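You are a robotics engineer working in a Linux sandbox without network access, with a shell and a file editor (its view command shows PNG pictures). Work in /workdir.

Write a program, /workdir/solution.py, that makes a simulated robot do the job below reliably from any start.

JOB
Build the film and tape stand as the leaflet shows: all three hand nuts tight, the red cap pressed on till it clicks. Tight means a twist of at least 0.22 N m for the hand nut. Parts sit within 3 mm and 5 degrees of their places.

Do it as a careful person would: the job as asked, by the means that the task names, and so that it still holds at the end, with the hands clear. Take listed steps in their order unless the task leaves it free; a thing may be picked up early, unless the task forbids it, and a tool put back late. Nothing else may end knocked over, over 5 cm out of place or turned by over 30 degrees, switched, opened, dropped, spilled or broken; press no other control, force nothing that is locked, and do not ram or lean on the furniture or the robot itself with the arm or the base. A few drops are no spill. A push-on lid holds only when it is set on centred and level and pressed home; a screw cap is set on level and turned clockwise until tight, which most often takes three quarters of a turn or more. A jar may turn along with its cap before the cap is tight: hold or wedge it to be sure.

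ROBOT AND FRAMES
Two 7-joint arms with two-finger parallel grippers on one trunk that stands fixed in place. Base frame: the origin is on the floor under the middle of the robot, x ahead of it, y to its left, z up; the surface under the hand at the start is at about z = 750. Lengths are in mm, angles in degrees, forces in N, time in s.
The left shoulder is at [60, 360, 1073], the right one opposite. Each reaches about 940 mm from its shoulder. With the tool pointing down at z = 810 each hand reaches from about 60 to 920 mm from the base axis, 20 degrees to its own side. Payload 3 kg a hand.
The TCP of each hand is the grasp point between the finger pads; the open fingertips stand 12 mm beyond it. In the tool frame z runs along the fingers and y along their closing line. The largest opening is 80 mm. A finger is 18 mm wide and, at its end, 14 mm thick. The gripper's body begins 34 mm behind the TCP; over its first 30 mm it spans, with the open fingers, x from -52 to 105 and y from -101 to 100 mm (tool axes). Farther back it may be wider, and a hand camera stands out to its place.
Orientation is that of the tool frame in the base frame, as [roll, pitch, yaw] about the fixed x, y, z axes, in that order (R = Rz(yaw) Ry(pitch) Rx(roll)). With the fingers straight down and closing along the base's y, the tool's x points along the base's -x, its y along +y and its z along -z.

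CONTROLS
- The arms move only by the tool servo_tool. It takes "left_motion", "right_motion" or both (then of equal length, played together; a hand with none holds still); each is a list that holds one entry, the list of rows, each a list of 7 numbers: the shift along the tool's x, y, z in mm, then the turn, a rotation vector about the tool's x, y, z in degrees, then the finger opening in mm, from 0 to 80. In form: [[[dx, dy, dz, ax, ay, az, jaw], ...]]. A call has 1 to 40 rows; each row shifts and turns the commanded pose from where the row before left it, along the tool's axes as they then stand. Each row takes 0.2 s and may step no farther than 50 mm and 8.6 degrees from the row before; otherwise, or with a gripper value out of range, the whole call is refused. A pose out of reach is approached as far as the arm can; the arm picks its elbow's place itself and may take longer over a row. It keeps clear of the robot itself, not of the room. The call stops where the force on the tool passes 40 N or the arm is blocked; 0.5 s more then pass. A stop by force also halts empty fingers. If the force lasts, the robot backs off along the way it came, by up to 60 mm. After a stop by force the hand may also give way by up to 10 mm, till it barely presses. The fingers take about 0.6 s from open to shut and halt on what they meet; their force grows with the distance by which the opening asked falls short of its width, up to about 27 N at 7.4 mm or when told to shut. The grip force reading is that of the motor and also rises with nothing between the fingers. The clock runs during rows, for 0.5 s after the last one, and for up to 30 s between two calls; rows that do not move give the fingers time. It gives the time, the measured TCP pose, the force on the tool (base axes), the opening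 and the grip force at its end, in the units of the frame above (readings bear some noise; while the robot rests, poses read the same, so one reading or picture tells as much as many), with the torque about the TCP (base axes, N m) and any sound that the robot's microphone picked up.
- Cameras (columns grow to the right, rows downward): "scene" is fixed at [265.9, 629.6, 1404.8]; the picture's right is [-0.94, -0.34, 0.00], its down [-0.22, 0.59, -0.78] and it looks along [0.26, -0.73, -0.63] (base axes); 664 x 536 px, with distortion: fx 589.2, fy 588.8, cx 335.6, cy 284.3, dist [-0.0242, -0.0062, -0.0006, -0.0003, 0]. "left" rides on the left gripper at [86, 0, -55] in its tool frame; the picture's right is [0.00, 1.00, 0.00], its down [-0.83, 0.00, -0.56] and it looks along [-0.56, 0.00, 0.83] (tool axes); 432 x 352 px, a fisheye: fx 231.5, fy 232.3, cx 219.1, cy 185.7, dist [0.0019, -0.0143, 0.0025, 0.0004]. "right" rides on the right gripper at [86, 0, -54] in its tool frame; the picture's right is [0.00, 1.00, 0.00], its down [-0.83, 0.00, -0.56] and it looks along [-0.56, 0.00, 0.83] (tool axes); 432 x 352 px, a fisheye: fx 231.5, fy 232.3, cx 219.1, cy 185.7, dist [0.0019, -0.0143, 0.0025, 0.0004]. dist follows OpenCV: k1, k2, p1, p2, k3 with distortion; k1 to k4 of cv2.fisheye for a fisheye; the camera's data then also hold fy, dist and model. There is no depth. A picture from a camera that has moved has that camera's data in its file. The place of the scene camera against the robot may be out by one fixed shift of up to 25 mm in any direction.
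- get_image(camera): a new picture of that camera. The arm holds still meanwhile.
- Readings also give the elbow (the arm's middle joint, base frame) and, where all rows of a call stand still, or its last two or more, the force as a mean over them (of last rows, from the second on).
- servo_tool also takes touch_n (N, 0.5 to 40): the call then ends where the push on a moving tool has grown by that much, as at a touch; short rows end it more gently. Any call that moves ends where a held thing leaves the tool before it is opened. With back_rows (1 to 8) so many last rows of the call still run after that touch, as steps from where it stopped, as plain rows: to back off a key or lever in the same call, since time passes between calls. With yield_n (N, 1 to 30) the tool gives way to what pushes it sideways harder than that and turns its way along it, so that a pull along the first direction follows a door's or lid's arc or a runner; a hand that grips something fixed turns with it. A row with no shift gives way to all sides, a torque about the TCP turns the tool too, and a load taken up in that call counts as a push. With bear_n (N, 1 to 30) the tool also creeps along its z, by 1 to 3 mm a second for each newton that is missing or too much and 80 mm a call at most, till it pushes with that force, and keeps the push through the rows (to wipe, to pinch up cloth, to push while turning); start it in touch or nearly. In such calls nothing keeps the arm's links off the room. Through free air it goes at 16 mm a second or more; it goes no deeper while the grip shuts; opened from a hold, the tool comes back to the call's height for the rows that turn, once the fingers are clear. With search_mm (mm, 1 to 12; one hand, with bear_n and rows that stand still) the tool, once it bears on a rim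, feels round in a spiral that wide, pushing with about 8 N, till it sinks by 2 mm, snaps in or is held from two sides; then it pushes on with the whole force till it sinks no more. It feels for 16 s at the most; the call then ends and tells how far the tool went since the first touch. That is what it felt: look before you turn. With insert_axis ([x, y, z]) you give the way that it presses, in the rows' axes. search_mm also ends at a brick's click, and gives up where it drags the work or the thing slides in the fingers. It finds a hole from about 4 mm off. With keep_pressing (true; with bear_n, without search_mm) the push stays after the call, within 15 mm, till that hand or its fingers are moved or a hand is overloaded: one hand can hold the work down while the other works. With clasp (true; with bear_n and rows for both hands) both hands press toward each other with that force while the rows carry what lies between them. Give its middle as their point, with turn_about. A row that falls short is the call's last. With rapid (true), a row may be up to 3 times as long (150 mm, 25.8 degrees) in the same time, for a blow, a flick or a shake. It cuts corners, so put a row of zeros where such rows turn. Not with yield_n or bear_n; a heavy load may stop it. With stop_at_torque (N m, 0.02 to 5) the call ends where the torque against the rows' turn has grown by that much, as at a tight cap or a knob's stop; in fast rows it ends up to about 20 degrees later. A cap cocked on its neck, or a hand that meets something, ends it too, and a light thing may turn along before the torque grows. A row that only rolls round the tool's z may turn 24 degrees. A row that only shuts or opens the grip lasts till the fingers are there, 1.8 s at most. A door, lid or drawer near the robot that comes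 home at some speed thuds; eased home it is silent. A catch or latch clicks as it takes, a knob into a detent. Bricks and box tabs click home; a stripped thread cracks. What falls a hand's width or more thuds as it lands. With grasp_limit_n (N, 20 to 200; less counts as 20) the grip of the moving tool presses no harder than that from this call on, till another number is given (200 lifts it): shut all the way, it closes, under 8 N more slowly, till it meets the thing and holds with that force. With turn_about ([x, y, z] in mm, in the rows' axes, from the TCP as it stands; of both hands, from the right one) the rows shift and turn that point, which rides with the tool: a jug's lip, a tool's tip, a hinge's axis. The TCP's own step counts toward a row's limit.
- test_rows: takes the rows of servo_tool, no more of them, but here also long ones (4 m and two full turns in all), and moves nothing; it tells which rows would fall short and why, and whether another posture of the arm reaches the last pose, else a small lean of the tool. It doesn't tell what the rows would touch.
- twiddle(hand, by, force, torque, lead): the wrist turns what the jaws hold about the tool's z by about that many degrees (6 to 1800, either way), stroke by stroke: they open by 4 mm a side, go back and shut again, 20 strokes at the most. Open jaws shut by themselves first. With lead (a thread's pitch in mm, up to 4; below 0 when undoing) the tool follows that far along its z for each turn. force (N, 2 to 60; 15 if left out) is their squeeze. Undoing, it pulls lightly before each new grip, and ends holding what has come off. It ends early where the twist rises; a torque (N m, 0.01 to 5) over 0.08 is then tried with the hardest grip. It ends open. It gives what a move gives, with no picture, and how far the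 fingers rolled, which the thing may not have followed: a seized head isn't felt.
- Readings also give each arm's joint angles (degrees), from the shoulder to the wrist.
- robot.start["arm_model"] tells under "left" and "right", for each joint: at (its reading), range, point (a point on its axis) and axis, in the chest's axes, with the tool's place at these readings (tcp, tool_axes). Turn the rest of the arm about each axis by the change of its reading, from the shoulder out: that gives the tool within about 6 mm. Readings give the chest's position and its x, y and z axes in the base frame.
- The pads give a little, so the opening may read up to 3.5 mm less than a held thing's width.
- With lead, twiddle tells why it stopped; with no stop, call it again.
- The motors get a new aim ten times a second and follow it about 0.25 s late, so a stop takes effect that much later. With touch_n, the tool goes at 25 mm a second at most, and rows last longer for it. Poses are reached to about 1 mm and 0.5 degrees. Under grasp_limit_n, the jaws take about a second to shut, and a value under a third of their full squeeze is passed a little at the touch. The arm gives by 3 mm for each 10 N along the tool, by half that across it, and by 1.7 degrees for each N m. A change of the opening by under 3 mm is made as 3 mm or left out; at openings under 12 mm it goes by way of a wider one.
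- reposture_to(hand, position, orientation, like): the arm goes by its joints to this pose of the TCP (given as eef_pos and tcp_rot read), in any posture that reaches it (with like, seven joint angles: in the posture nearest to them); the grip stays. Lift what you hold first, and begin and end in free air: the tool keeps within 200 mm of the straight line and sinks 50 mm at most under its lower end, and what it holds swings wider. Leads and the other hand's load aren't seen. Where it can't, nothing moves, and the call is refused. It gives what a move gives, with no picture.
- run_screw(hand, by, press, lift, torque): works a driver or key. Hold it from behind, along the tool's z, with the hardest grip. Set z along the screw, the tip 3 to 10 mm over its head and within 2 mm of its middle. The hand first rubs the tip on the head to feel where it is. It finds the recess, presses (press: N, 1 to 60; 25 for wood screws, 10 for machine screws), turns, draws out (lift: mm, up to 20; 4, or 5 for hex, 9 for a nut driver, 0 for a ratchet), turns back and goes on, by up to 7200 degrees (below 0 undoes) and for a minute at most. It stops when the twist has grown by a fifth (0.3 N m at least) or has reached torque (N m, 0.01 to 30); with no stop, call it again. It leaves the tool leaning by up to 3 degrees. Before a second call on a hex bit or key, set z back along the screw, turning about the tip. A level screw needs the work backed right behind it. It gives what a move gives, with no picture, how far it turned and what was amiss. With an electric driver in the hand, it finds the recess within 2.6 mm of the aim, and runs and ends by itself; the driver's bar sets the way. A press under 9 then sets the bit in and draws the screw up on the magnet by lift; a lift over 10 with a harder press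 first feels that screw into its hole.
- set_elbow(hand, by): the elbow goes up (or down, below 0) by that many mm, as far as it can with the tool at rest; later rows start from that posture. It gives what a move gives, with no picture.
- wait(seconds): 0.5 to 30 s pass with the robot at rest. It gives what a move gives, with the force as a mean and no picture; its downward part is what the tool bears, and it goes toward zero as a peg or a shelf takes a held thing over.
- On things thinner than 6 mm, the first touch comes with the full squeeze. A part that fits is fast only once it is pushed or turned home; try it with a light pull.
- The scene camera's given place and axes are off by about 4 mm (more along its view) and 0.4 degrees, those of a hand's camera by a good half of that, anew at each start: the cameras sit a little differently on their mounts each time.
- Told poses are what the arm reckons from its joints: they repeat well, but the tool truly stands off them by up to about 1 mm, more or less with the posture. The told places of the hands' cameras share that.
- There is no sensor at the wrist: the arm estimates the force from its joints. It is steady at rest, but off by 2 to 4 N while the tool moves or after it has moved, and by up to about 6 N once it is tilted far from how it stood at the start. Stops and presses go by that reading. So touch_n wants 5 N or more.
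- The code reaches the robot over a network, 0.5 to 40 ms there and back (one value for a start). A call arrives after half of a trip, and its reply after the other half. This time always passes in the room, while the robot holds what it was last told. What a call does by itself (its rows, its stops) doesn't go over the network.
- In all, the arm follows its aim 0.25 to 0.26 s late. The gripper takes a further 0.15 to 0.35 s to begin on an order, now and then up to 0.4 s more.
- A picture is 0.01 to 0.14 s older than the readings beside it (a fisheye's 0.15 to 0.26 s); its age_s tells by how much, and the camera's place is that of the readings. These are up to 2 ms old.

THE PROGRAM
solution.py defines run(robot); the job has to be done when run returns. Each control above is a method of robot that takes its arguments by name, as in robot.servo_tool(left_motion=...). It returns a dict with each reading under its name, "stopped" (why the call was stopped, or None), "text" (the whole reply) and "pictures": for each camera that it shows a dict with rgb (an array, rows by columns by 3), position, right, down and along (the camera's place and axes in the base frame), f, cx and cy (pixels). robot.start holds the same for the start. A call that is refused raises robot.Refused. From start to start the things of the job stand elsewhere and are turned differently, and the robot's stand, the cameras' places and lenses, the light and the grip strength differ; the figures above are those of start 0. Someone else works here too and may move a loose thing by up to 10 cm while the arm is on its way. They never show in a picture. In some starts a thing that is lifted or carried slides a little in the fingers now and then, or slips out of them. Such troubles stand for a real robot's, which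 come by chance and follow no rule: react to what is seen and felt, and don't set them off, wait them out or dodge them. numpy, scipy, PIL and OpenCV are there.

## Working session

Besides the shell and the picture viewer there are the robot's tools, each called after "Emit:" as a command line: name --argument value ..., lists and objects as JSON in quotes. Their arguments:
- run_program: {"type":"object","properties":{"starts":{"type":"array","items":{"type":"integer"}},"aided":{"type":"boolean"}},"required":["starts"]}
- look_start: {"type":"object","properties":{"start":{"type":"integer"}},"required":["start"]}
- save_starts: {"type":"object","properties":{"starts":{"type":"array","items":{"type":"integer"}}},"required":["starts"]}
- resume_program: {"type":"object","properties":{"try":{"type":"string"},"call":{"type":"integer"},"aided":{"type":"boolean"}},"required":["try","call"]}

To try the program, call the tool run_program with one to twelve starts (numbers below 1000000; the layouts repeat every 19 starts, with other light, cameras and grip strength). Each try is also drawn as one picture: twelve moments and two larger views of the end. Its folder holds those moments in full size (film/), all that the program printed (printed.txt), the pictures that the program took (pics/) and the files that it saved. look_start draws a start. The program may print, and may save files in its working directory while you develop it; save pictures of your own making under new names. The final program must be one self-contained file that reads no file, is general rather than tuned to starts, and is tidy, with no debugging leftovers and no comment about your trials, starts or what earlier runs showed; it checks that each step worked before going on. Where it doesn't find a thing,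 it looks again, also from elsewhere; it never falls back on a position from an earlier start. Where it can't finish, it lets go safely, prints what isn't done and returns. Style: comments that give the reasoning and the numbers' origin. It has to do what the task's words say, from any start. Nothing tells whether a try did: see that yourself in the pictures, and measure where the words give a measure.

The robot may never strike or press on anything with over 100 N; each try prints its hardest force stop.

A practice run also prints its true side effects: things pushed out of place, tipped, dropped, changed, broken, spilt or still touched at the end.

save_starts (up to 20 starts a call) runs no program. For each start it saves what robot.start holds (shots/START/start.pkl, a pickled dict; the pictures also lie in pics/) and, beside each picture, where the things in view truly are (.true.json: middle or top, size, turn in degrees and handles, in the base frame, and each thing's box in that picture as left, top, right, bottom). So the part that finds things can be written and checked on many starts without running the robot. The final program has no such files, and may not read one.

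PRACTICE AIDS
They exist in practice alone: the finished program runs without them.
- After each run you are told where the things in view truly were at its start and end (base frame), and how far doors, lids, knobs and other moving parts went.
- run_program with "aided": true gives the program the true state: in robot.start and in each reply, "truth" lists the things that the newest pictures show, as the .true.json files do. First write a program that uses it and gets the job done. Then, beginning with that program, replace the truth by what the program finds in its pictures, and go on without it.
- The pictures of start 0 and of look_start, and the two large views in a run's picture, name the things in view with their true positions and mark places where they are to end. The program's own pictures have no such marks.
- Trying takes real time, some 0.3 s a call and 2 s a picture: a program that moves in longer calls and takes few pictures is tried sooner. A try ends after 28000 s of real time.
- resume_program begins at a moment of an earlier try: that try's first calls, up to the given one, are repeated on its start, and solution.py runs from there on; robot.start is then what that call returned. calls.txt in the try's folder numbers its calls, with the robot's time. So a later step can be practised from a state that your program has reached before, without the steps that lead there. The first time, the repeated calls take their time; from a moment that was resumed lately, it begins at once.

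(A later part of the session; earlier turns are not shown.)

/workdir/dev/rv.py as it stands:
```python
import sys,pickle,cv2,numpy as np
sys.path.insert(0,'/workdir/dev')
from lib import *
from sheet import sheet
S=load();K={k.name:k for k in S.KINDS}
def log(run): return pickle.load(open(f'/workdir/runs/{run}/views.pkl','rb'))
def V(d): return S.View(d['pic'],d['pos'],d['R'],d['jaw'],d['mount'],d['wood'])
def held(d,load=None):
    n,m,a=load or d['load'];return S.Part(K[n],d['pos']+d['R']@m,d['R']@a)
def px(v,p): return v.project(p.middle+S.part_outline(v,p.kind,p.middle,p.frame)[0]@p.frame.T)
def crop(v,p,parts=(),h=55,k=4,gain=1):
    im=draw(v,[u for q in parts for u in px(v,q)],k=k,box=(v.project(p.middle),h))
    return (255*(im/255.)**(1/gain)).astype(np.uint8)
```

```bash
cd /workdir && cat src/h_job.py
```

```text
# ---------------------------------------------------------------------------------------------
# The job
# ---------------------------------------------------------------------------------------------

TOUCH = 8.0     # a touch: safely over the 2 to 4 N by which the force reading drifts in motion

# Views of the base: yaw, pitch, and how far the hand stands back from its middle.
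CALIBRATION_VIEWS = ((60, 0, 100), (0, 0, 100), (-70, 10, 150), (-140, -20, 0), (-70, -10, 45), (0, -15, 20))
# Views of one hand's half of the table, from 245 over the plate: ahead, outward, yaw and pitch.
FIRST_VIEWS = ((110, 120, 0, -10), (110, 340, 0, -10), (-20, 340, 0, -5))
MORE_VIEWS = ((-110, 60, 0, -10), (-110, 400, 0, -10), (70, 500, 0, -10), (170, 240, 0, -15), (130, 200, -110, -10))


def on_post(base, kind, post, height):
    return Part(kind, post_point(base, post, height + kind.height / 2))


class Job:
    def __init__(self, robot):
        self.hands = [Hand(robot, 'left'), Hand(robot, 'right')]
        self.active = None      # the hand over the table; the other one is parked
        self.base = self.sheet = None
        self.loose = []         # the parts on the table
        self.done = []          # the steps that are finished
        self.overview = []      # views of the bare table, to find room for setting a part down
        self.source = None      # the pose in which the held part was taken

    # ----- what stands where -----

    def stack(self, skip_post=None):
        return [on_post(self.base, *step) for step in self.done if step[1] != skip_post]

    def obstacles(self, skip_parts=(), skip_post=None):
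        parts = [p for p in self.loose if p not in skip_parts] + self.stack(skip_post)
        posts = [post for name, post in POSTS.items() if name != skip_post]
        return np.vstack([fixtures(self.base, posts, self.sheet), *map(surface, parts)])

    def wanted(self):
        """How many parts of each kind should be on the table."""
        gone = [step[0] for step in self.done] + [hand.load.kind for hand in self.hands if hand.load]
        return {kind: kind.count - gone.count(kind) for kind in KINDS if kind.count > gone.count(kind)}

    def missing(self, kind):
        return sum(p.kind is kind for p in self.loose) < self.wanted().get(kind, 0)

    def search(self, views):
        """The loose parts that these views show."""
        stack = self.stack()

        def allowed(part, view):
            return not (over_plate(self.base, part.middle) or hidden(stack, view.eye, part.middle[None])[0]
                        or self.sheet is not None and behind_leaflet(self.sheet, view.eye, part.middle))
        return find_parts(views, self.wanted(), allowed)

    def refresh(self, view):
        """Notes parts that have turned up at new places in this view: someone else works here too."""
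        seen = self.search([view])
        for new in seen:
            if new.rating > 0.9 and not any(overlap(new, old) and old.kind is not new.kind for old in self.loose):
                same = [old for old in self.loose if old.kind is new.kind]
                if not any(np.linalg.norm(new.middle - old.middle) < 10 for old in same):
                    unseen = [old for old in same if not any(np.linalg.norm(p.middle - old.middle) < 10 for p in seen)]
                    if self.missing(new.kind):
                        self.loose.append(new)
                    elif unseen:
                        old = min(unseen, key=lambda p: np.linalg.norm(p.middle - new.middle))
                        old.middle, old.axis = new.middle, new.axis

    def follow_base(self, hand, view):
        """Refits the base, which is loose and may creep as parts are felt onto its posts.  Tells if it fits."""
        base = track_base(view, self.base, self.done, self.loose + ([hand.held] if hand.load else []))
        self.base = self.base if base is None else base
        return base is not None

    # ----- getting about -----

    def drive(self, hand, goal):
        """Takes the hand toward goal over everything in between, and lets it come to rest.  Tells if it got there."""
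        obstacles = self.obstacles()
        way = carrying_route(hand, goal, obstacles, self.base) if hand.load else route(hand, goal, obstacles)
        reply = hand.move(*way, step=23 if hand.load else 45, rest=2)
        if not reply['stopped'] and 2 < np.linalg.norm(hand.pose.pos - goal.pos) < 25:
            reply = hand.move(goal, rest=2)
        if reply['stopped']:
            raise Trouble(f'the {hand.side} hand was {reply["stopped"]}')
        return np.linalg.norm(hand.pose.pos - goal.pos) < 6

    def unwind(self, hand):
        """Resets the arm's posture, high over the table as the hand swings about in that."""
        high = Pose(np.array([450, self.base[1] + 200 * hand.sign, 1070]))
        self.drive(hand, high)
        hand.reposture(high.pos)

    def go(self, hand, goal):
        """Takes the hand to goal.  A wound arm is unwound first, lest it run into a joint's end with a load."""
        if hand.wound and not hand.load and np.linalg.norm(hand.pose.pos - goal.pos) > 100:
            self.unwind(hand)
        if not self.drive(hand, goal):
            self.unwind(hand)
            if not self.drive(hand, goal):
                raise Trouble(f'the {hand.side} hand does not reach its goal')

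    def parking(self, sign):
        """As far to its side as the wall lets a hand wait; nearer than 440 to the shoulder, the elbow swings out."""
        aside = sign * self.base[1] - RIGHT_WALL - 145
        ahead = np.sqrt(max(440 ** 2 - (aside - SHOULDER[1]) ** 2, 290 ** 2))
        return np.array([SHOULDER[0] + ahead, sign * aside, 1070])

    def park(self, hand):
        self.go(hand, Pose(self.parking(hand.sign)))

    def travel(self, hand, goal, jaw=None):
        """Takes the hand to goal, once the other one is out of its way."""
        if self.active is not hand:
            self.park(self.active)
            self.active = hand
        hand.jaw = hand.jaw if jaw is None else jaw
        self.go(hand, goal)

    def look_from(self, hand, pos, yaw, pitch=0):
        """A view from this place, or from the nearest one that the arm reaches with room to spare."""
        x, y, z = in_base(self.base, pos)       # turned any way, the hand spans up to 115 from the TCP
        pos = on_base(self.base, [min(x, BACK_WALL - 145), max(y, RIGHT_WALL + 145), z])
        pose, obstacles = Pose.pitched(pos, yaw, pitch), self.obstacles()
        for _ in range(60):
            if hand.spare_reach(pose) < 10:
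                pose = pose.at(pose.pos - 10 * heading(hand.bearing(pose.pos)))
            elif clearance(hand, pose, 80, obstacles, hand.load) < 12:
                pose = pose.raised(10)
            else:
                break
        self.travel(hand, pose, jaw=None if hand.load else 80)
        return hand.look()

    # ----- looking round -----

    def find_base(self):
        left, right = self.hands
        right.move(Pose(np.array([400.0, -430.0, 1070.0])))
        self.active = left
        views = []
        for x, y in ((420, 60), (420, -130), (560, 200), (330, 0)):
            left.move(Pose(np.array([x, y, 1090.0])), jaw=80, rest=2)
            views.append(left.look())
            self.base = rough_base(views)
            if self.base is not None:
                return
        raise Trouble('the blue base is not in sight')

    def calibrate_hand(self, hand):
        """Circles the base 60 over its tallest post, with the camera on every side that the wrist allows."""
        for _ in range(3):
            views = [self.look_from(hand, self.base[:3] + 220 * UP - back * heading(yaw * hand.sign), yaw * hand.sign, pitch)
                     for yaw, pitch, back in CALIBRATION_VIEWS]
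            rough = rough_base(views)
            self.base, mount, support = calibrate(views, self.base if rough is None else rough)
            if support > 0.6:       # else the base may have been moved between the views
                break
        else:
            raise Trouble('the base does not look as it should')
        hand.mount, hand.wood = mount, wood_tint(views, self.base)
        for view in views:
            view.set_wood(hand.wood)
        self.overview += views

    def side_views(self, hand, places):
        return [self.look_from(hand, self.base[:3] + [x, y * hand.sign, 245], yaw * hand.sign, pitch)
                for x, y, yaw, pitch in places]

    def begin(self):
        self.find_base()
        views = []
        for hand in self.hands:
            hand.neighbour = self.parking(-hand.sign)
            self.calibrate_hand(hand)
            views += self.side_views(hand, FIRST_VIEWS)
        self.sheet = find_leaflet(views, self.base)
        self.loose = self.search(views)
        if any(map(self.missing, KINDS)):
            self.survey()

    def inspect(self, part):
        """Looks closely at a part that may lie any way up, and corrects or drops its entry."""
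        hand = min(self.hands, key=lambda hand: abs(np.linalg.norm(hand.shoulder - part.middle) - 550))
        bearing = hand.bearing(part.middle)
        views = [self.look_from(hand, part.middle + (part.kind.size + rise) * UP, bearing + yaw * hand.sign)
                 for rise, yaw in ((120, 0), (35, 80), (35, 0), (35, -80), (35, -170))]
        self.loose.remove(part)
        part = any_way_up(views, part.kind, part.middle, self.loose + self.stack(), self.sheet)
        mounted = any(p.kind is part.kind and np.linalg.norm(p.middle - part.middle) < 12 for p in self.stack())
        if part.rating > 0.85 and not mounted:      # real parts rate 1 or more from this near, other things under 0.8
            self.loose.append(part)

    def find_stray(self, kind, views):
        """Looks for a part that does not stand on the table, and inspects the likeliest finds."""
        known = self.loose + self.stack()
        finds = [any_way_up(nearest_views(views, Part(kind, spot)), kind, spot, known, self.sheet)
                 for spot in stray_spots(views, kind, known, self.base, self.sheet)]
        for part in sorted(finds, key=lambda p: -p.rating):
            borne = over_plate(self.base, part.middle, kind.radius) or part.bottom < PLATE_Z + 5
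            if borne and part.rating > 0.7 and self.missing(kind) and not any(overlap(part, p) for p in self.loose):
                self.loose.append(part)
                self.inspect(part)

    def survey(self):
        """Looks over the whole table anew, then closely at what may have fallen."""
        stood, views = [p for p in self.loose if p.tilt < FALLEN], []
        for hand in sorted(self.hands, key=lambda hand: hand is not self.active):
            views += self.side_views(hand, FIRST_VIEWS + MORE_VIEWS)
        self.loose = self.search(views)
        # From afar, a fallen part can look like one that stands, and another thing's rim like the missing part.
        moved = [part for part in self.loose if not any(p.kind is part.kind and overlap(p, part) for p in stood)]
        for kind in filter(self.missing, KINDS):
            self.find_stray(kind, views)
        for part in moved:
            self.inspect(part)
            if self.missing(part.kind):
                self.find_stray(part.kind, views)

    def refind_base(self, hand):
        """Finds the base again after it has been moved farther than one close view can follow."""
        views = [self.look_from(hand, self.base[:3] + [-130, y, 290], 0, -10) for y in (90, -90)]
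        rough = rough_base(views)
        self.base = self.base if rough is None else rough
        if not any([self.follow_base(hand, view) for view in views]):
            raise Trouble('the base is no longer where it was')

    # ----- taking a part -----

    def choose_place(self, hand, load, step, tried=()):
        """The best pose in which this hand holds the load home on its post, or None.

        The camera's errors turn with the hand, so after a miss a yaw far from those tried is best.
        """
        kind, post, height = step
        foot = post_point(self.base, post, max(height, POSTS[post][3] - PALM - kind.grip))
        options = [(sum(0.3 * max(0, 70 - abs(yaw - old)) for old in tried), holding_upright(load, foot, yaw))
                   for yaw in hand.yaws(foot, 10.6)]
        return best_pose(hand, options, Hold(kind.width, kind.wall, release(kind)), self.obstacles(skip_post=post))

    def choose_hand(self, part, step, skip_parts=()):
        """The best grip of either hand; one that cannot also reach the post has to pass the part on."""
        choices, obstacles = [], self.obstacles(skip_parts=(part, *skip_parts))
        for hand in self.hands:
            choice = choose_grip(hand, part, obstacles) if part.tilt < FALLEN \
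                else choose_fallen_grip(hand, part, obstacles, self.base)
            if choice:
                choice.cost += 3 * (hand is not self.active) - 0.02 * hand.sign * (part.middle[1] - self.base[1])
                if step:
                    place = self.choose_place(hand, grip_pose(part, 0, 0, 1).to_tool(part), step)
                    choice.cost += min(place.cost, 30) if place else 45
                choices.append(choice)
        return min(choices, key=lambda choice: choice.cost, default=None)

    def make_way(self, part):
        """For a part that no hand can grip: moves one of the fewest neighbours aside, or else draws it nearer."""
        near = sorted(self.loose, key=lambda p: np.linalg.norm(p.middle - part.middle))[1:6]
        hand = min(self.hands, key=lambda hand: np.linalg.norm(hand.shoulder - part.middle))
        fixed = self.obstacles(skip_parts=self.loose)
        cornered = part.kind is PAD and not choose_grip(hand, part, fixed)
        for group in (g for count in range(4) for g in itertools.combinations(near, count)):
            drag = cornered and choose_drag(hand, part, self.obstacles(skip_parts=(part, *group)), fixed)
            if drag and not group:
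                return self.drag(part, *drag)
            if drag or group and self.choose_hand(part, None, group):
                for other in group:
                    if self.choose_hand(other, None):
                        return self.set_down(self.pick(other, None), away=True)
        raise Trouble(f'no hand gets at the {part.kind.name}')

    def drag(self, part, touch, shift):
        """Slides the rubber pad over the table under a fingertip that presses with about 4 N."""
        hand, planned = touch.hand, part.middle
        self.travel(hand, touch.pose.raised(40), jaw=80)
        self.locate(hand, part, [])
        if np.linalg.norm(part.middle - planned) < 8:
            hand.move(touch.pose.at(touch.pose.pos + part.middle - planned).raised(8), step=8, rest=1)
            hand.move(hand.aim.raised(-13), step=1.5, touch_n=TOUCH - 2)
            pressed = hand.aim.raised(-1.5)
            hand.move(pressed, pressed.at(pressed.pos + shift), step=3, rest=1)
            hand.move(hand.aim.raised(40), step=10)
< truncated lines 282-325 >
... 200)
        if abs(hand.width - hold.width) > 4:
            hand.move(jaw=hold.opening)
            raise Trouble(f'the jaws missed the {kind.name}')
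        hand.load, hand.hold = hand.pose.to_tool(part), hold
        hand.load.middle[1] = np.sign(hand.load.middle[1]) * hold.offset        # the jaws have centred it

    def pick(self, part, step):
        """Grips and lifts the part.  Returns the hand."""
        choice = self.approach(part, step)
        hand, self.source = choice.hand, choice.pose
        self.grasp(hand, part, choice.pose, choice.hold)
        self.loose.remove(part)
        stopped = hand.move(hover_over(self.source, part.kind).raised(10), step=15, rest=2)['stopped']
        hand.measure_load()
        if stopped:
            raise Trouble(f'the {part.kind.name} did not come up')
        return hand

    # ----- setting a part down -----

    def plain(self, spot, radius):
        """Whether the table is bare wood round this spot, with no edge or step."""
        ring = np.array([spot + r * heading(a) for r in np.linspace(0, radius, 5) for a in range(0, 360, 20)])
        for view in self.overview:
            pixels = view.project(ring)
            if view.shows(pixels).all() and view.read(view.colour('wood'), pixels).min() > 0.5:
                return True
        return False

    def choose_rest(self, hand, away):
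        """The pose that stands the held part on the free table before the base; away keeps it far from the posts.

        The hand cannot always lean far enough for a fallen part, and comes as near as it can.  Let go
        within 0.7 of its tipping angle, the part settles by itself; else a tall one is laid on its
        side.  One that was upside down is let go 10 higher, for more lean.  With no room, it goes back.
        """
        kind, obstacles = hand.load.kind, self.obstacles()
        tilts = [tilt for tilt in (*range(0, 109, 6), 180) if tilt < 0.7 * kind.tipping or tilt == 90 or kind.height < 60]
        tilts = tilts if angle_between(hand.load.axis, -UP) > 20 else [0]
        options = []
        for gap, y in itertools.product((45, 85, 125), range(-280, 281, 40)):
            spot = on_base(self.base, [-PLATE[0] - gap - kind.radius, y, TABLE_Z - PLATE_Z])
            room = (np.linalg.norm(obstacles[:, :2] - spot[:2], axis=1)).min() - kind.radius
            if room > 35 and self.plain(spot, kind.radius + 8):
                cost = (-0.2 * gap - 0.1 * y * hand.sign if away else 0.03 * abs(y)) + 0.3 * max(0, 90 - room)
                for yaw, tilt in itertools.product(hand.yaws(spot, 21), tilts):
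                    pose = holding_upright(hand.load, spot + 10 * (90 < tilt < 180) * UP, yaw, tilt)
                    # Laid crosswise, it leaves room for a hand at its ends.  The lean's limit keeps the elbow high.
                    lengthwise = abs(pose.to_world(hand.load).axis[0]) if tilt > kind.tipping else 0
                    if np.linalg.norm(pose.lean) < 58:
                        options.append((cost + 3 * tilt + 60 * lengthwise, pose))
        choice = best_pose(hand, options, hand.hold, obstacles)
        return choice.pose if choice else self.source

    def set_down(self, hand, away=False):
        """Puts the held part on the table, planning anew if it turns in the fingers on the way."""
        for _ in range(3):
            planned, rest = hand.load, self.choose_rest(hand, away)
            self.travel(hand, rest.raised(25))
            hand.measure_load()
            if angle_between(planned.axis, hand.load.axis) < 3:
                break
        rest = rest.raised(rest.to_world(planned).bottom - rest.to_world(hand.load).bottom)
        hand.move(rest.raised(9), step=10)
        hand.move(rest.raised(-3), step=1, touch_n=TOUCH - 2)
        part = hand.held
        self.loose.append(part)
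        hand.let_go(hover_over(hand.aim, part.kind).pos[2], hand.hold.opening)
        if part.tilt > 4:
            self.inspect(part)

    def fetch(self, step):
        """Returns a hand that holds a part for this step nearly upright and can reach its post."""
        kind = step[0]
        for _ in range(7):
            parts = [p for p in self.loose if p.kind is kind]
            if not parts:
                raise Trouble(f'no {kind.name} is in sight')
            costs = [getattr(self.choose_hand(p, step), 'cost', 1e3) for p in parts]
            hand = self.pick(parts[int(np.argmin(costs))], step)
            if angle_between(hand.load.axis, -UP) < 6 and self.choose_place(hand, hand.load, step):
                return hand
            self.set_down(hand)
        raise Trouble(f'no good grip on the {kind.name}')

    # ----- putting a part on its post -----

    def foot_height(self, hand):
        return hand.held.foot[2] - self.base[2]

    def off_post(self, hand, post):
        return np.linalg.norm((hand.held.foot - post_point(self.base, post, 0))[:2])

    def centre_pad(self, hand):
        """Brings the pad's bore right over the post's tip.  Tells if it did.

        The grip pinches the soft bore, so the pad goes on only as it is let go, and tips off if it
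        is a millimetre out.  Centred, it takes the bevelled tip in and lies 0.8 lower than beside it.
        """
        over = hand.aim

        def touch(aside):
            hand.move(hand.aim.at_height(over.pos[2]), over.at(over.pos + aside * over.axes[:, 1]), rest=1)
            hand.move(hand.aim.raised(-11), step=1, touch_n=TOUCH - 2)
            return hand.pose.pos[2]

        left, right = touch(3.5), touch(-3.5)
        level = abs(left - right) < 0.45        # otherwise the bore lies toward the lower side
        dip = (np.mean([left, right]) if level else max(left, right)) - 0.6
        for _ in range(3):
            if touch(0 if level else 1.5 * np.sign(right - left)) > dip:
                hand.move(rest=3, bear_n=TOUCH, search_mm=3)
            if hand.pose.pos[2] <= dip:
                hand.measure_load()     # pushed far beside its bore, it sinks too, by swinging in the fingers
                return hand.held.tilt < 6
        return False

    def lower(self, hand, step):
        """Lowers the held part along its post as far as it goes, or as the palm allows.  Tells if it got there.

        It can catch on the post's tip and on ledges in its bore; there it is felt free.
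        """
        kind, post, height = step
        # A nut meets its thread 7 over its place, and the cap its catch 2 over it.
        seat = height + {NUT: 7, CAP: 2}.get(kind, 0)

        def short(margin):      # where the palm stops it, a part slides on by itself
            return min(self.foot_height(hand) - seat + margin, hand.pose.pos[2] - self.base[2] - POSTS[post][3] + PALM)

        for _ in range(6):
            hand.move(hand.aim.raised(-short(3)), step=3, touch_n=TOUCH)
            if short(0) > 3:    # it may just have slid in the fingers, and feeling round would then drag the base
                self.follow_base(hand, hand.measure_load())
            if short(0) <= 3:
                return True
            caught = hand.pose.pos[2]
            if self.off_post(hand, post) < 5:
                hand.move(rest=3, bear_n=TOUCH, search_mm=4)
            if self.off_post(hand, post) > 9 or hand.pose.pos[2] > caught - 1.5:    # beside the post, or stuck
                break
            if short(0) <= 3:
                return True
        return False

    def put_on(self, hand, step):
        """Threads the held part on its post."""
        kind, post, _ = step
        top, tried = POSTS[post][3], []
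        for _ in range(4):
            choice = self.choose_place(hand, hand.load, step, tried)
            if choice is None or angle_between(hand.load.axis, -UP) > 8:
                break
            self.travel(hand, holding_upright(hand.load, post_point(self.base, post, top + 16), choice.pose.yaw))
            if not self.follow_base(hand, hand.measure_load()):
                self.refind_base(hand)
                continue
            hand.move(holding_upright(hand.load, post_point(self.base, post, top + 5), choice.pose.yaw), step=8, rest=1)
            if self.centre_pad(hand) if kind is PAD else self.lower(hand, step):
                return
            hand.move(hand.aim.raised(self.base[2] + top + 16 - hand.held.bottom), step=10)
            tried.append(choice.pose.yaw)
        raise Trouble(f'the {kind.name} does not go on its post')

    def regrip(self, step, rise):
        """Works down a part that hangs on its post this far over its place.

        Where the post is in the palm's way, the part is taken off with a pitched grip and put on anew.
        """
        kind, post, height = step
        part = on_post(self.base, kind, post, height + rise)
        load = grip_pose(part, 0, 0, 1).to_tool(part)
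        choices = [self.choose_place(hand, load, (kind, post, height + rise)) for hand in self.hands]
        choice = min(filter(None, choices), key=lambda c: c.cost + 3 * (c.hand is not self.active), default=None)
        if choice is None or height + rise + kind.grip < POSTS[post][3] - PALM:
            self.loose = [p for p in self.loose if not overlap(p, part)] + [part]
            hand = self.pick(part, None)
            self.set_down(hand)
            return self.put_on(self.fetch(step), step)
        hold = Hold.across(kind)
        self.travel(choice.hand, choice.pose.at_height(self.base[2] + POSTS[post][3] + 40), jaw=hold.opening)
        self.grasp(choice.hand, part, choice.pose, hold)
        self.lower(choice.hand, step)

    def leave_post(self, hand, step):
        """Lets go and rises clear of part and post."""
        kind, post, _ = step
        top = max(hand.pose.pos[2] + kind.height - kind.grip, self.base[2] + POSTS[post][3])
        hand.let_go(top + 40, release(kind))

    def press_cap(self, hand, step):
        """Presses the cap ever harder with the shut fingertips until it clicks: 5 to about 25 N by the job's text.

        In the grip it would slide up at about 22 N.
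        """
        kind, post, height = step
        over = hand.aim.at(post_point(self.base, post, height + kind.height + 22))
        hand.move(jaw=0)
        hand.move(over, step=10, rest=1)
        hand.move(over.raised(-12), step=2, touch_n=TOUCH)
        for force in (13, 20, 26, 30):
            if not hand.clicked:
                hand.move(rest=6, bear_n=force)
        hand.move(over.raised(25), step=10)
        return hand.clicked

    def tighten(self, hand):
        """Runs the nut down its 1.25 mm thread, about six turns, to a twist well over the 0.22 N m asked."""
        for _ in range(5):
            stopped = hand.twiddle(by=1800, force=20, lead=1.25, torque=0.3)['stopped']
            if stopped:
                return 'twist' in stopped
        return False

    def height_on_post(self, step):
        """Looks at the post from up to three sides; returns how far over its place the part sits, or None."""
        kind, post, height = step
        hand, top = self.active, POSTS[post][3]
        over = post_point(self.base, post, max(top, height + kind.height) + 40)
        for yaw in (hand.aim.yaw, *hand.bearing(over) + hand.sign * np.array([40, -60])):
            view = self.look_from(hand, over - 60 * heading(yaw), yaw)
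            self.follow_base(hand, view)
            parts = [judge([view], on_post(self.base, kind, post, z)) for z in np.arange(height, top + 3, 2.0)]
            best = judge([view], fit_part([view], max(parts, key=lambda p: p.evidence), (0.4, 0.4, 4, 0.5, 0.5)))
            rise = best.foot[2] - self.base[2] - height
            # A part rates 0.8 to 1.2 and a bare post up to 0.4, or 0.6 where the leaflet's print lies behind its tip.
            if best.rating > (0.6 if rise < 3 else 0.75):
                return rise
        return None

    # ----- the steps -----

    def free_hand(self, step):
        """After trouble: lets a held part go where it is safe, on its post or on the table."""
        hand, (kind, post, _) = self.active, step
        hand.move(rest=3)
        if hand.load and hand.width > EMPTY:
            threaded = self.off_post(hand, post) < 4 and self.foot_height(hand) < POSTS[post][3] - 4
            if not (threaded and hand.load.kind is kind):
                self.set_down(hand)
                return
        hand.let_go(max(hand.pose.pos[2], self.base[2] + 200), release(kind))

    def work(self, step, rise):
        """Puts the step's part on, or works it down if it hangs by this rise.  Tells if it was made fast."""
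        kind = step[0]
        if rise is None:
            self.put_on(self.fetch(step), step)
        else:
            self.regrip(step, rise)
        tight = kind is not NUT or self.tighten(self.active)
        self.leave_post(self.active, step)
        return self.press_cap(self.active, step) if kind is CAP else tight

    def mount(self, step):
        """One step of the leaflet.  A look at the post decides whether it is done, or where to take it up again."""
        kind = step[0]
        rise, troubled, fast = None, False, kind not in (NUT, CAP)
        for hand in self.hands:
            hand.clicked = False
        for attempt in range(7):
            try:
                if troubled:
                    self.free_hand(step)
                    troubled = False
                if attempt:
                    rise = self.height_on_post(step)
                if fast and rise is not None and rise < 3:      # the job's 3 mm; parts that are home read up to 1.6
                    return
                if rise is None and (attempt or self.missing(kind)):
                    self.survey()
                    if attempt and self.missing(kind):      # its twin must not go on top of it
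                        raise Trouble(f'a {kind.name} is lost')
                fast = self.work(step, rise)
            except Trouble as trouble:
                print(trouble)
                troubled = True
        raise Trouble(f'the {kind.name} is not home on its post')

    def build(self):
        self.begin()
        for step in STEPS[len(self.done):]:
            self.mount(step)
            self.done.append(step)
        self.park(self.active)

    def give_up(self):
        """Sets down what is still held, on the free table or else right below, and rises."""
        hand = self.active
        if hand is not None and hand.load:
            try:
                self.free_hand(STEPS[len(self.done)])
            except Trouble:
                hand.move(hand.aim.raised(TABLE_Z - hand.held.foot[2]), step=4, touch_n=TOUCH)
                hand.let_go(PLATE_Z + 200, hand.hold.opening)


def run(robot):
    job = Job(robot)
    try:
        job.build()
    except (Trouble, robot.Refused) as trouble:
        job.give_up()
        print(f'stopped, as {trouble}; not done:')
        for kind, post, _ in STEPS[len(job.done):]:
            print(f'  the {kind.name} on the {post} post')
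```

```bash
cd /workdir && sed -n 275,332p src/h_job.py; W=170 dev/lg 050_start66 11 14 2>/dev/null | tail -60; ls runs | tail -12
```

```text
        self.locate(hand, part, [])
        if np.linalg.norm(part.middle - planned) < 8:
            hand.move(touch.pose.at(touch.pose.pos + part.middle - planned).raised(8), step=8, rest=1)
            hand.move(hand.aim.raised(-13), step=1.5, touch_n=TOUCH - 2)
            pressed = hand.aim.raised(-1.5)
            hand.move(pressed, pressed.at(pressed.pos + shift), step=3, rest=1)
            hand.move(hand.aim.raised(40), step=10)
            part.middle = part.middle + shift

    def locate(self, hand, part, views):
        """Looks at the part below the hand and refits it, also to the last view.  Returns the views used."""
        kind, before, view = part.kind, part.middle, hand.look()
        self.refresh(view)
        moved = part.middle is not before
        views = [view] + ([] if moved else views[:1])
        # One view tells the height poorly, so the height found before is kept close.
        lean = 1 if kind.small else 5
        fit = fit_part(views, slide(view, part, 6), (3, 3, 3 if moved else 1, lean, lean), (5, 3, 2, 1.5))
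        if fit.tilt < 3:    # on the board's edge a part leans by 4 degrees or more
            fit = fit_part(views, Part(kind, fit.middle), (3, 3, 1, 0.01, 0.01), (2, 1.5))
        if judge([view], fit).rating < 0.5:     # a nut in the hand's shadow rates 0.55, an empty place up to 0.47
            raise Trouble(f'the {kind.name} is no longer where it was')
        part.middle, part.axis = fit.middle, fit.axis
        return views

    def approach(self, part, step):
        """Brings a hand over the part and looks, until the picture agrees with the planned grip."""
        views = []
        for _ in range(10):
            choice = self.choose_hand(part, step)
            if choice is None:
                self.make_way(part)
                views = []
                continue
            hand, hover = choice.hand, hover_over(choice.pose, part.kind)
            if views and hand is self.active and len(hand.aim.steps_to(hover, 7, 12)) == 1:
                return choice
            views = views if hand is self.active else []
            self.travel(hand, hover, jaw=choice.hold.opening)
            views = self.locate(hand, part, views)
        raise Trouble(f'no steady look at the {part.kind.name}')

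    def grasp(self, hand, part, grip, hold):
        """Comes down round the part and grips it; the soft pad as lightly as the jaws can hold."""
        kind = part.kind
        hand.move(hover_over(grip, kind), jaw=hold.opening)
        # The fingertips end only a millimetre or two over a flange or the table, so the last of the way is slow.
        hand.move(*map(grip.raised, (6, 4, 2.5, 1, 0)), step=5, rest=1, touch_n=TOUCH)
        if np.linalg.norm(hand.pose.pos - grip.pos) > 4:
            raise Trouble(f'the fingers met something on the way to the {kind.name}')
        hand.move(jaw=0, grasp_limit_n=20 if kind.soft else 200)
        if abs(hand.width - hold.width) > 4:
            hand.move(jaw=hold.opening)
            raise Trouble(f'the jaws missed the {kind.name}')
        hand.load, hand.hold = hand.pose.to_tool(part), hold
        hand.load.middle[1] = np.sign(hand.load.middle[1]) * hold.offset        # the jaws have centred it

    def pick(self, part, step):
    r t=662 c317 jaw [ 703.  -180.5  851.4] y186 F[-0.1 -0.2 -3.3] w79.9 g0.0  
  base v99 [522.5 -91.  766.2  -0.1] 
  base v100 [522.1 -90.  766.   -0.1] 
  base v101 [522.4 -90.1 766.   -0.1] 
RISE None
  reposture None
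  anyway v[118, 119, 120, 121, 122] [ 702.4 -180.3  763. ] -> brass spacer m=[ 698.3 -179.3  764.5] ax=[ 12.9 -55.8] r=1.10 t90 e180
SURVEY 4 of 4 [] 
    [('hand nut', 638, 35, 764), ('hand nut', 695, 8, 763), ('hand nut', 622, -231, 765), ('brass spacer', 698, -179, 764)]
no hand gets at the brass spacer
    r t=781 c372 jaw [ 703.1 -179.9  850.5] y186 F[-1.1  0.2 -1.8] w79.9 g0.1  
    r t=782 c373 jaw [ 703.1 -179.9  850.5] y186 F[-1.2  0.1 -1.8] w79.9 g0.1  
  reposture None
  base v123 [522.9 -90.5 766.1  -0.1] 
  base v124 [522.3 -90.4 766.   -0.1] 
  base v125 [522.2 -90.4 766.   -0.1] 
RISE None
  anyway v[142, 143, 144, 145, 146] [ 701.9 -180.2  763.3] -> brass spacer m=[ 698.4 -179.5  764.4] ax=[-11.7  56.1] r=1.09 t90 e196
SURVEY 4 of 4 [] 
    [('hand nut', 638, 35, 764), ('hand nut', 695, 8, 762), ('hand nut', 622, -231, 765), ('brass spacer', 698, -179, 764)]
no hand gets at the brass spacer
    r t=916 c428 jaw [ 701.9 -179.3  840.6] y185 F[ 0.3  0.3 -2.8] w79.9 g0.0  
    r t=917 c429 jaw [ 701.9 -179.3  840.6] y185 F[ 0.2  0.3 -2.8] w79.9 g0.0  
  base v147 [522.6 -90.7 766.1  -0.1] 
  base v148 [522.1 -90.1 766.   -0.1] 
  base v149 [522.1 -90.1 766.1  -0.1] 
RISE None
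  reposture None
  anyway v[166, 167, 168, 169, 170] [ 704.1 -182.5  759.2] -> brass spacer m=[ 698.2 -179.4  764.5] ax=[-12.2  56. ] r=1.11 t90 e198
SURVEY 4 of 4 [] 
    [('hand nut', 695, 8, 763), ('hand nut', 638, 35, 764), ('hand nut', 622, -231, 765), ('brass spacer', 698, -179, 764)]
no hand gets at the brass spacer
    r t=1034 c483 jaw [ 704.8 -182.8  847. ] y185 F[-0.8 -0.3 -1.2] w79.9 g0.2  
    r t=1035 c484 jaw [ 704.8 -182.8  847. ] y185 F[-0.9 -0.3 -1.3] w79.9 g0.1  
  reposture None
  base v171 [522.9 -90.9 766.2  -0.1] 
  base v172 [521.9 -90.3 766.   -0.1] 
  base v173 [522.  -90.3 766.   -0.1] 
RISE None
  anyway v[190, 191, 192, 193, 194] [ 702.3 -179.7  762.8] -> brass spacer m=[ 698.5 -179.5  764.4] ax=[ 13.3 -55.7] r=1.12 t89 e191
SURVEY 4 of 4 [] 
    [('hand nut', 638, 35, 764), ('hand nut', 695, 7, 762), ('hand nut', 622, -231, 765), ('brass spacer', 699, -180, 764)]
no hand gets at the brass spacer
    r t=1166 c538 jaw [ 701.3 -179.5  850. ] y186 F[-0.7 -1.2 -1.8] w79.9 g0.1  
    r t=1167 c539 jaw [ 701.3 -179.5  850. ] y186 F[-0.7 -1.2 -1.9] w79.9 g0.0  
  base v195 [522.9 -90.4 766.2  -0.1] 
  base v196 [521.9 -90.4 766.   -0.1] 
  base v197 [522.  -90.4 766.   -0.1] 
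RISE None
  reposture None
  anyway v[214, 215, 216, 217, 218] [ 701.6 -180.1  762.7] -> brass spacer m=[ 698.3 -179.3  764.3] ax=[ 12. -56.] r=1.12 t90 e186
SURVEY 4 of 4 [] 
    [('hand nut', 695, 8, 763), ('hand nut', 638, 35, 764), ('hand nut', 622, -231, 765), ('brass spacer', 698, -179, 764)]
no hand gets at the brass spacer
stopped, as the brass spacer is not home on its post; not done:
  the brass spacer on the film post
  the hand nut on the fragile post
  the hand nut on the clear post
  the hand nut on the film post
END t 1268.3 calls 594 pics 219 cpu 169 elbow [300. 375.]
049_start121
049_start122
050_start113
050_start120
050_start28
050_start65
050_start66
050_start70
050_start72
050_start76
050_start77
050_start84
```

```bash
cd /workdir && cat dev/plan.py; cat dev/planfall.py; cat dev/lg; cat dev/build.py; cat dev/show.py
```

```text
from rv import *
from solmod import *
np.set_printoptions(precision=1,suppress=True,linewidth=200)
class R:
    start={s+k:v for s,g in(('left',1),('right',-1)) for k,v in (('_eef_pos',[400,430*g,1070]),('_tcp_rot',[180,0,180]),('_joint angles',[0]*7),('_gripper_width',80))}
def job(run,call=39):
    j=Job(R);d=pickle.load(open(f'/workdir/runs/{run}/state{call}.pkl','rb'))
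    j.base=d['h'][1][2];j.active=j.hands[d['act']];j.sheet=d['sheet'];j.done=list(STEPS[:d['n']]);j.loose=[Part(K[n],m,a) for n,m,a in d['loose']]
    j.overview=[View(*v) for v in pickle.load(open(f'/workdir/runs/{run}/overview.pkl','rb'))]
    for h in j.hands: h.neighbour=j.parking(-h.sign)
    return j
from planall import *
rng=np.random.default_rng(int(sys.argv[1]))
Job.inspect=lambda j,p:None
for name,tilt in [(K2,int(t)) for a in sys.argv[2:] for n,t,c in [a.split(',')] for K2 in K if n in K2 for _ in range(int(c))]:
    kind=K[name];J=layout(int(rng.integers(19)));n=[s[0] for s in STEPS].index(kind);J.done=list(STEPS[:n])
    for s in STEPS[:n+1]: J.loose.remove(next(p for p in J.loose if p.kind is s[0]))
    obs=J.obstacles()
    while True:
        p=Part(kind,J.base[:3]+[rng.uniform(-220,220),rng.uniform(-450,450),0],turn(tilt*heading(rng.uniform(0,360)))@UP);p.middle=p.middle+UP*(753-p.bottom)
        s=surface(p)
        if min(np.linalg.norm(obs[:,:2]-q[:2],axis=1).min() for q in s[::5])>6: break
    J.loose.append(p);J.active=J.hands[0];t0=time.time();out.clear();txt=f'{name} t{tilt} {(p.middle-J.base[:3])[:2].round()} '
    try:
        h=J.pick(p,STEPS[n]);
        r=J.choose_rest(h,False)
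        txt+=f'w{h.hold.width:.0f} phi={angle_between(h.load.axis,-UP):.0f} foot={h.load.foot} -> tilt {r.to_world(h.load).tilt:.0f} at {r.pos} y{r.yaw:.0f} lean{r.lean[:2]}'
    except Trouble as t: txt+='FAIL '+str(t)
    print(txt,' '.join(out),f'{time.time()-t0:.0f}s',flush=True)
#!/bin/bash
sed -e 's/ose now lies on the row.*/ T/' -e 's/d from two sides.*/ TWO/' -e 's/ng left the tool.*/ LEFT/' /workdir/runs/$1/log.txt | cut -c1-${W:-150} | awk -v a="^STEP ${2:-0} " -v b="^STEP ${3:-99} " 'BEGIN{p=(a=="^STEP 0 ")} $0~a{p=1} $0~b{p=0} p'
import glob,sys
src=''.join(open(f).read() for f in sorted(glob.glob('/workdir/src/*.py')))
if 'final' not in sys.argv: src+=open('/workdir/dev/debug_tail.py').read()
for extra in sys.argv[1:]:
    if extra.endswith('.py'): src+=open(extra).read()
    if '@' in extra:
        run,call=extra.split('@');src+=f'\nJob.begin=lambda j:_restore(j,"{run}",{call})\n'
    if extra.startswith('n='): src+=f'\nSTEPS=STEPS[:{extra[2:]}]\n'
open('/workdir/solution.py','w').write(src);compile(src,'s','exec');print(src.count('\n'),'lines')
import sys,pickle,cv2,numpy as np
sys.path.insert(0,'/workdir/dev')
from sheet import sheet
run=sys.argv[1];L=pickle.load(open(f'/workdir/runs/{run}/views.pkl','rb'))
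idx=[int(x) for x in sys.argv[2].split(',')]
crop=len(sys.argv)>3
ims=[]
for i in idx:
    im=L[i]['pic']['rgb'][...,::-1].copy()
    if crop: im=im[110:330,110:330].copy()
    k=float(sys.argv[3]) if crop else 1.2
    im=cv2.resize(im,None,fx=k,fy=k,interpolation=cv2.INTER_CUBIC)[::-1,::-1].copy()
    cv2.putText(im,f'v{i}',(5,18),0,0.6,(0,255,255),2);ims.append(im)
sheet(ims,cols=3,k=1,flip=False)
```

```bash
cd /workdir && W=170 dev/lg 050_start120 0 1 | tail -60 | head -40; cat dev/planall.py
```

```text
BEGIN [523.8  61.  766.2   0.1] [array([ 0. ,  0.2, -0.2,  0.3, -0.2, -0. ]), array([ 2.1, -0. , -0.1,  0.2, -0.3, -0. ])] [756.9  59.8  -0.1  26.7] 16 c 40
STEP 0 brake pad film t=63 c40 cpu=10 resume@39
  grip v19 right brake pad m=[ 812.1 -282.3  754.6] ax=[-0. -0.] r=1.22 tcp=[ 812.1 -282.3  763.6] yaw=8 lean=[ 0. -0.] w38 spare=40
    r t=79 c44 touch [ 811.3 -283.9  763.9] y8 F[ 0.2 -0.5  0. ] w68.9 g0.0  
    r t=81 c45 jaw [ 811.4 -283.7  764.3] y8 F[-0.6 -0.4  1.8] w39.5 g12.4  
  load v20 foot=[-1.   0.8 14.4] ax=[-0.1  0. ] r=0.69
  load v21 foot=[-1.1  0.9 14.6] ax=[-0.3  0. ] r=0.72
  base v21 [522.9  60.6 766.    0.2] 
    r t=95 c52 touch [536.8 -65.3 939.8] y12 F[ 0.7 -0.3  0.4] w37.1 g18.8  T
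    r t=98 c54 touch [538.3 -71.9 939.5] y12 F[ 0.3 -0.5  0.1] w37.1 g18.4  T
    r t=102 c56 touch [537.6 -68.3 939.2] y12 F[0.8 0.6 0.2] w37.1 g18.4  T
    r t=106 c57 search [537.5 -68.8 939.5] y12 F[-0.2 -0.4  2.1] w36.8 g19.9  TWO
    r t=110 c59 touch [537.4 -68.8 939.2] y12 F[ 0.4 -1.3  0.1] w36.8 g19.7  T
    r t=115 c60 search [535.2 -69.6 938.8] y12 F[ 0.4 -0.5 -0.1] w36.8 g20.2  TWO
  load v22 foot=[-2.2  1.6 13.5] ax=[13.   0.3] r=0.66
the brake pad does not go on its post
    r t=117 c63 jaw [535.2 -69.6 960.8] y12 F[ 0.9  0.7 -0.2] w36.8 g19.9  
  rest [315.5  58.5 763.7] y18 lean[-3.7 12.6] tilt 0
  load v23 foot=[-2.2  0.9 13.1] ax=[13.   0.3] r=0.62
    r t=126 c67 touch [316.2  58.9 764.4] y18 F[-0.3  0.2  0. ] w36.8 g19.6  T
    r t=128 c68 jaw [316.2  58.9 764.4] y18 F[-0.4  0.1 -0.1] w68.9 g0.0  
SETDOWN brake pad m=[315.2  59.5 755.1] ax=[-0.2  0.2] r=0.00
  base v24 [523.4  61.1 766.1   0.3] 
  base v25 [523.4  60.8 766.    0.2] 
  base v26 [523.4  61.5 766.    0. ] 
RISE None
SURVEY 16 of 16 [] 
    [('red tape roll', 657, 302, 779), ('tape hub', 477, 307, 781), ('cover disc', 513, -308, 765), ('tape hub', 502, 464, 782), ('cover disc', 502, -181, 765), ('clear t
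  grip v43 left brake pad m=[315.   57.2 754. ] ax=[-0. -0.] r=1.20 tcp=[315.   57.2 763. ] yaw=-106 lean=[ 0. -0.] w38 spare=391
    l t=216 c113 touch [315.   58.  762.4] y-106 F[ 0.3 -0.5 -0.1] w68.9 g0.0  
! STOP c 114 stopped in row 1 (left hand): the force on the tool passed its limit at 40 N (the readings are from after the 
    l t=217 c114 jaw [315.   58.1 762.4] y-106 F[ 0.   0.6 -2. ] w59.1 g0.0  after the stop); the commanded pose is now the measured one 
    l t=218 c115 jaw [315.   58.1 762.4] y-106 F[ 0.2  0.7 -2.1] w68.9 g0.0  
the jaws missed the brake pad
    l t=220 c116 jaw [315.   58.1 762.4] y-106 F[-0.1  0.9 -2. ] w68.9 g0.0  
    l t=221 c117 jaw [315.   58.1 762.4] y-106 F[ 0.2  0.7 -1.9] w68.9 g0.1  
  base v44 [523.7  59.5 765.6  -0.2] 
  base v45 [524.1  59.6 766.   -0.3] 
  base v46 [523.9  59.4 765.7  -0.3] 
RISE None
from plan import *
import json,time,glob
def layout(s):
    T={}
    for f in glob.glob(f'/workdir/shots/{s}/pics/*.true.json'):
        j=json.load(open(f));j=j if isinstance(j,list) else j.get('things',j)
        for t in j: T[(t['name'],*t['centre'])]=t
    J=Job(R);g=[t for t in T.values() if t['name']=='film guide'][0]['centre'];b=np.array([g[0]-190,g[1]+300,766,0.])
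    J.base=b;[setattr(h,"neighbour",J.parking(-h.sign)) for h in J.hands];J.sheet=np.array([b[0]+233,b[1],0,28.]);J.loose=[Part(K[t['name']],np.array(t['centre'],float)) for t in T.values()];return J
out=[]
def note(c,kind,tag=''):
    if c.cost>14 or tag: out.append(f"{tag}{kind.name.split()[-1]}:{c.hand.side[0]}({c.cost:.0f},y{c.pose.yaw:.0f},p{np.linalg.norm(c.pose.lean):.0f},s{c.hand.spare_reach(c.pose):.0f})")
def pick(j,part,step):
    for _ in range(5):
        c=j.choose_hand(part,step)
        if c: break
        j.make_way(part)
    note(c,part.kind,'' if step else 'CLEAR ');h=c.hand;j.active=h;h.aim=h.pose=j.source=c.pose;h.load=c.pose.to_tool(part);h.hold=c.hold;j.loose.remove(part);return h
def travel(j,h,g,jaw=None): h.aim=h.pose=g
def move(h,*g,**o):
    if g: h.aim=h.pose=g[-1]
def drag(j,p,t,s): out.append(f'DRAG {s.round()} cost{t.cost:.0f} y{t.pose.yaw:.0f} p{np.linalg.norm(t.pose.lean):.0f}');p.middle=p.middle+s
Job.drag=drag
Job.pick=pick;Job.travel=travel;Hand.move=move;Hand.measure_load=lambda h:None;Job.plain=lambda j,s,r:True
_sd=Job.set_down
def sd(j,h,away=False):
    _sd(j,h,away);p=j.loose[-1];p.middle=p.middle+3*UP;out.append(f'down{(p.middle-j.base[:3])[:2].round()}')
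Job.set_down=sd
if __name__=='__main__':
  for s in map(int,sys.argv[1:]) if sys.argv[1:] else range(19):
    J=layout(s);out.clear();t0=time.time()
    try:
        for step in STEPS:
            h=J.fetch(step);c=J.choose_place(h,h.load,step)
            if c.cost>14: note(c,step[0],'place ')
            h.aim=c.pose;h.load=None;J.done.append(step)
    except Trouble as t: out.append('FAIL '+str(t))
    print(s,f'{time.time()-t0:.0f}s',' '.join(out))
```

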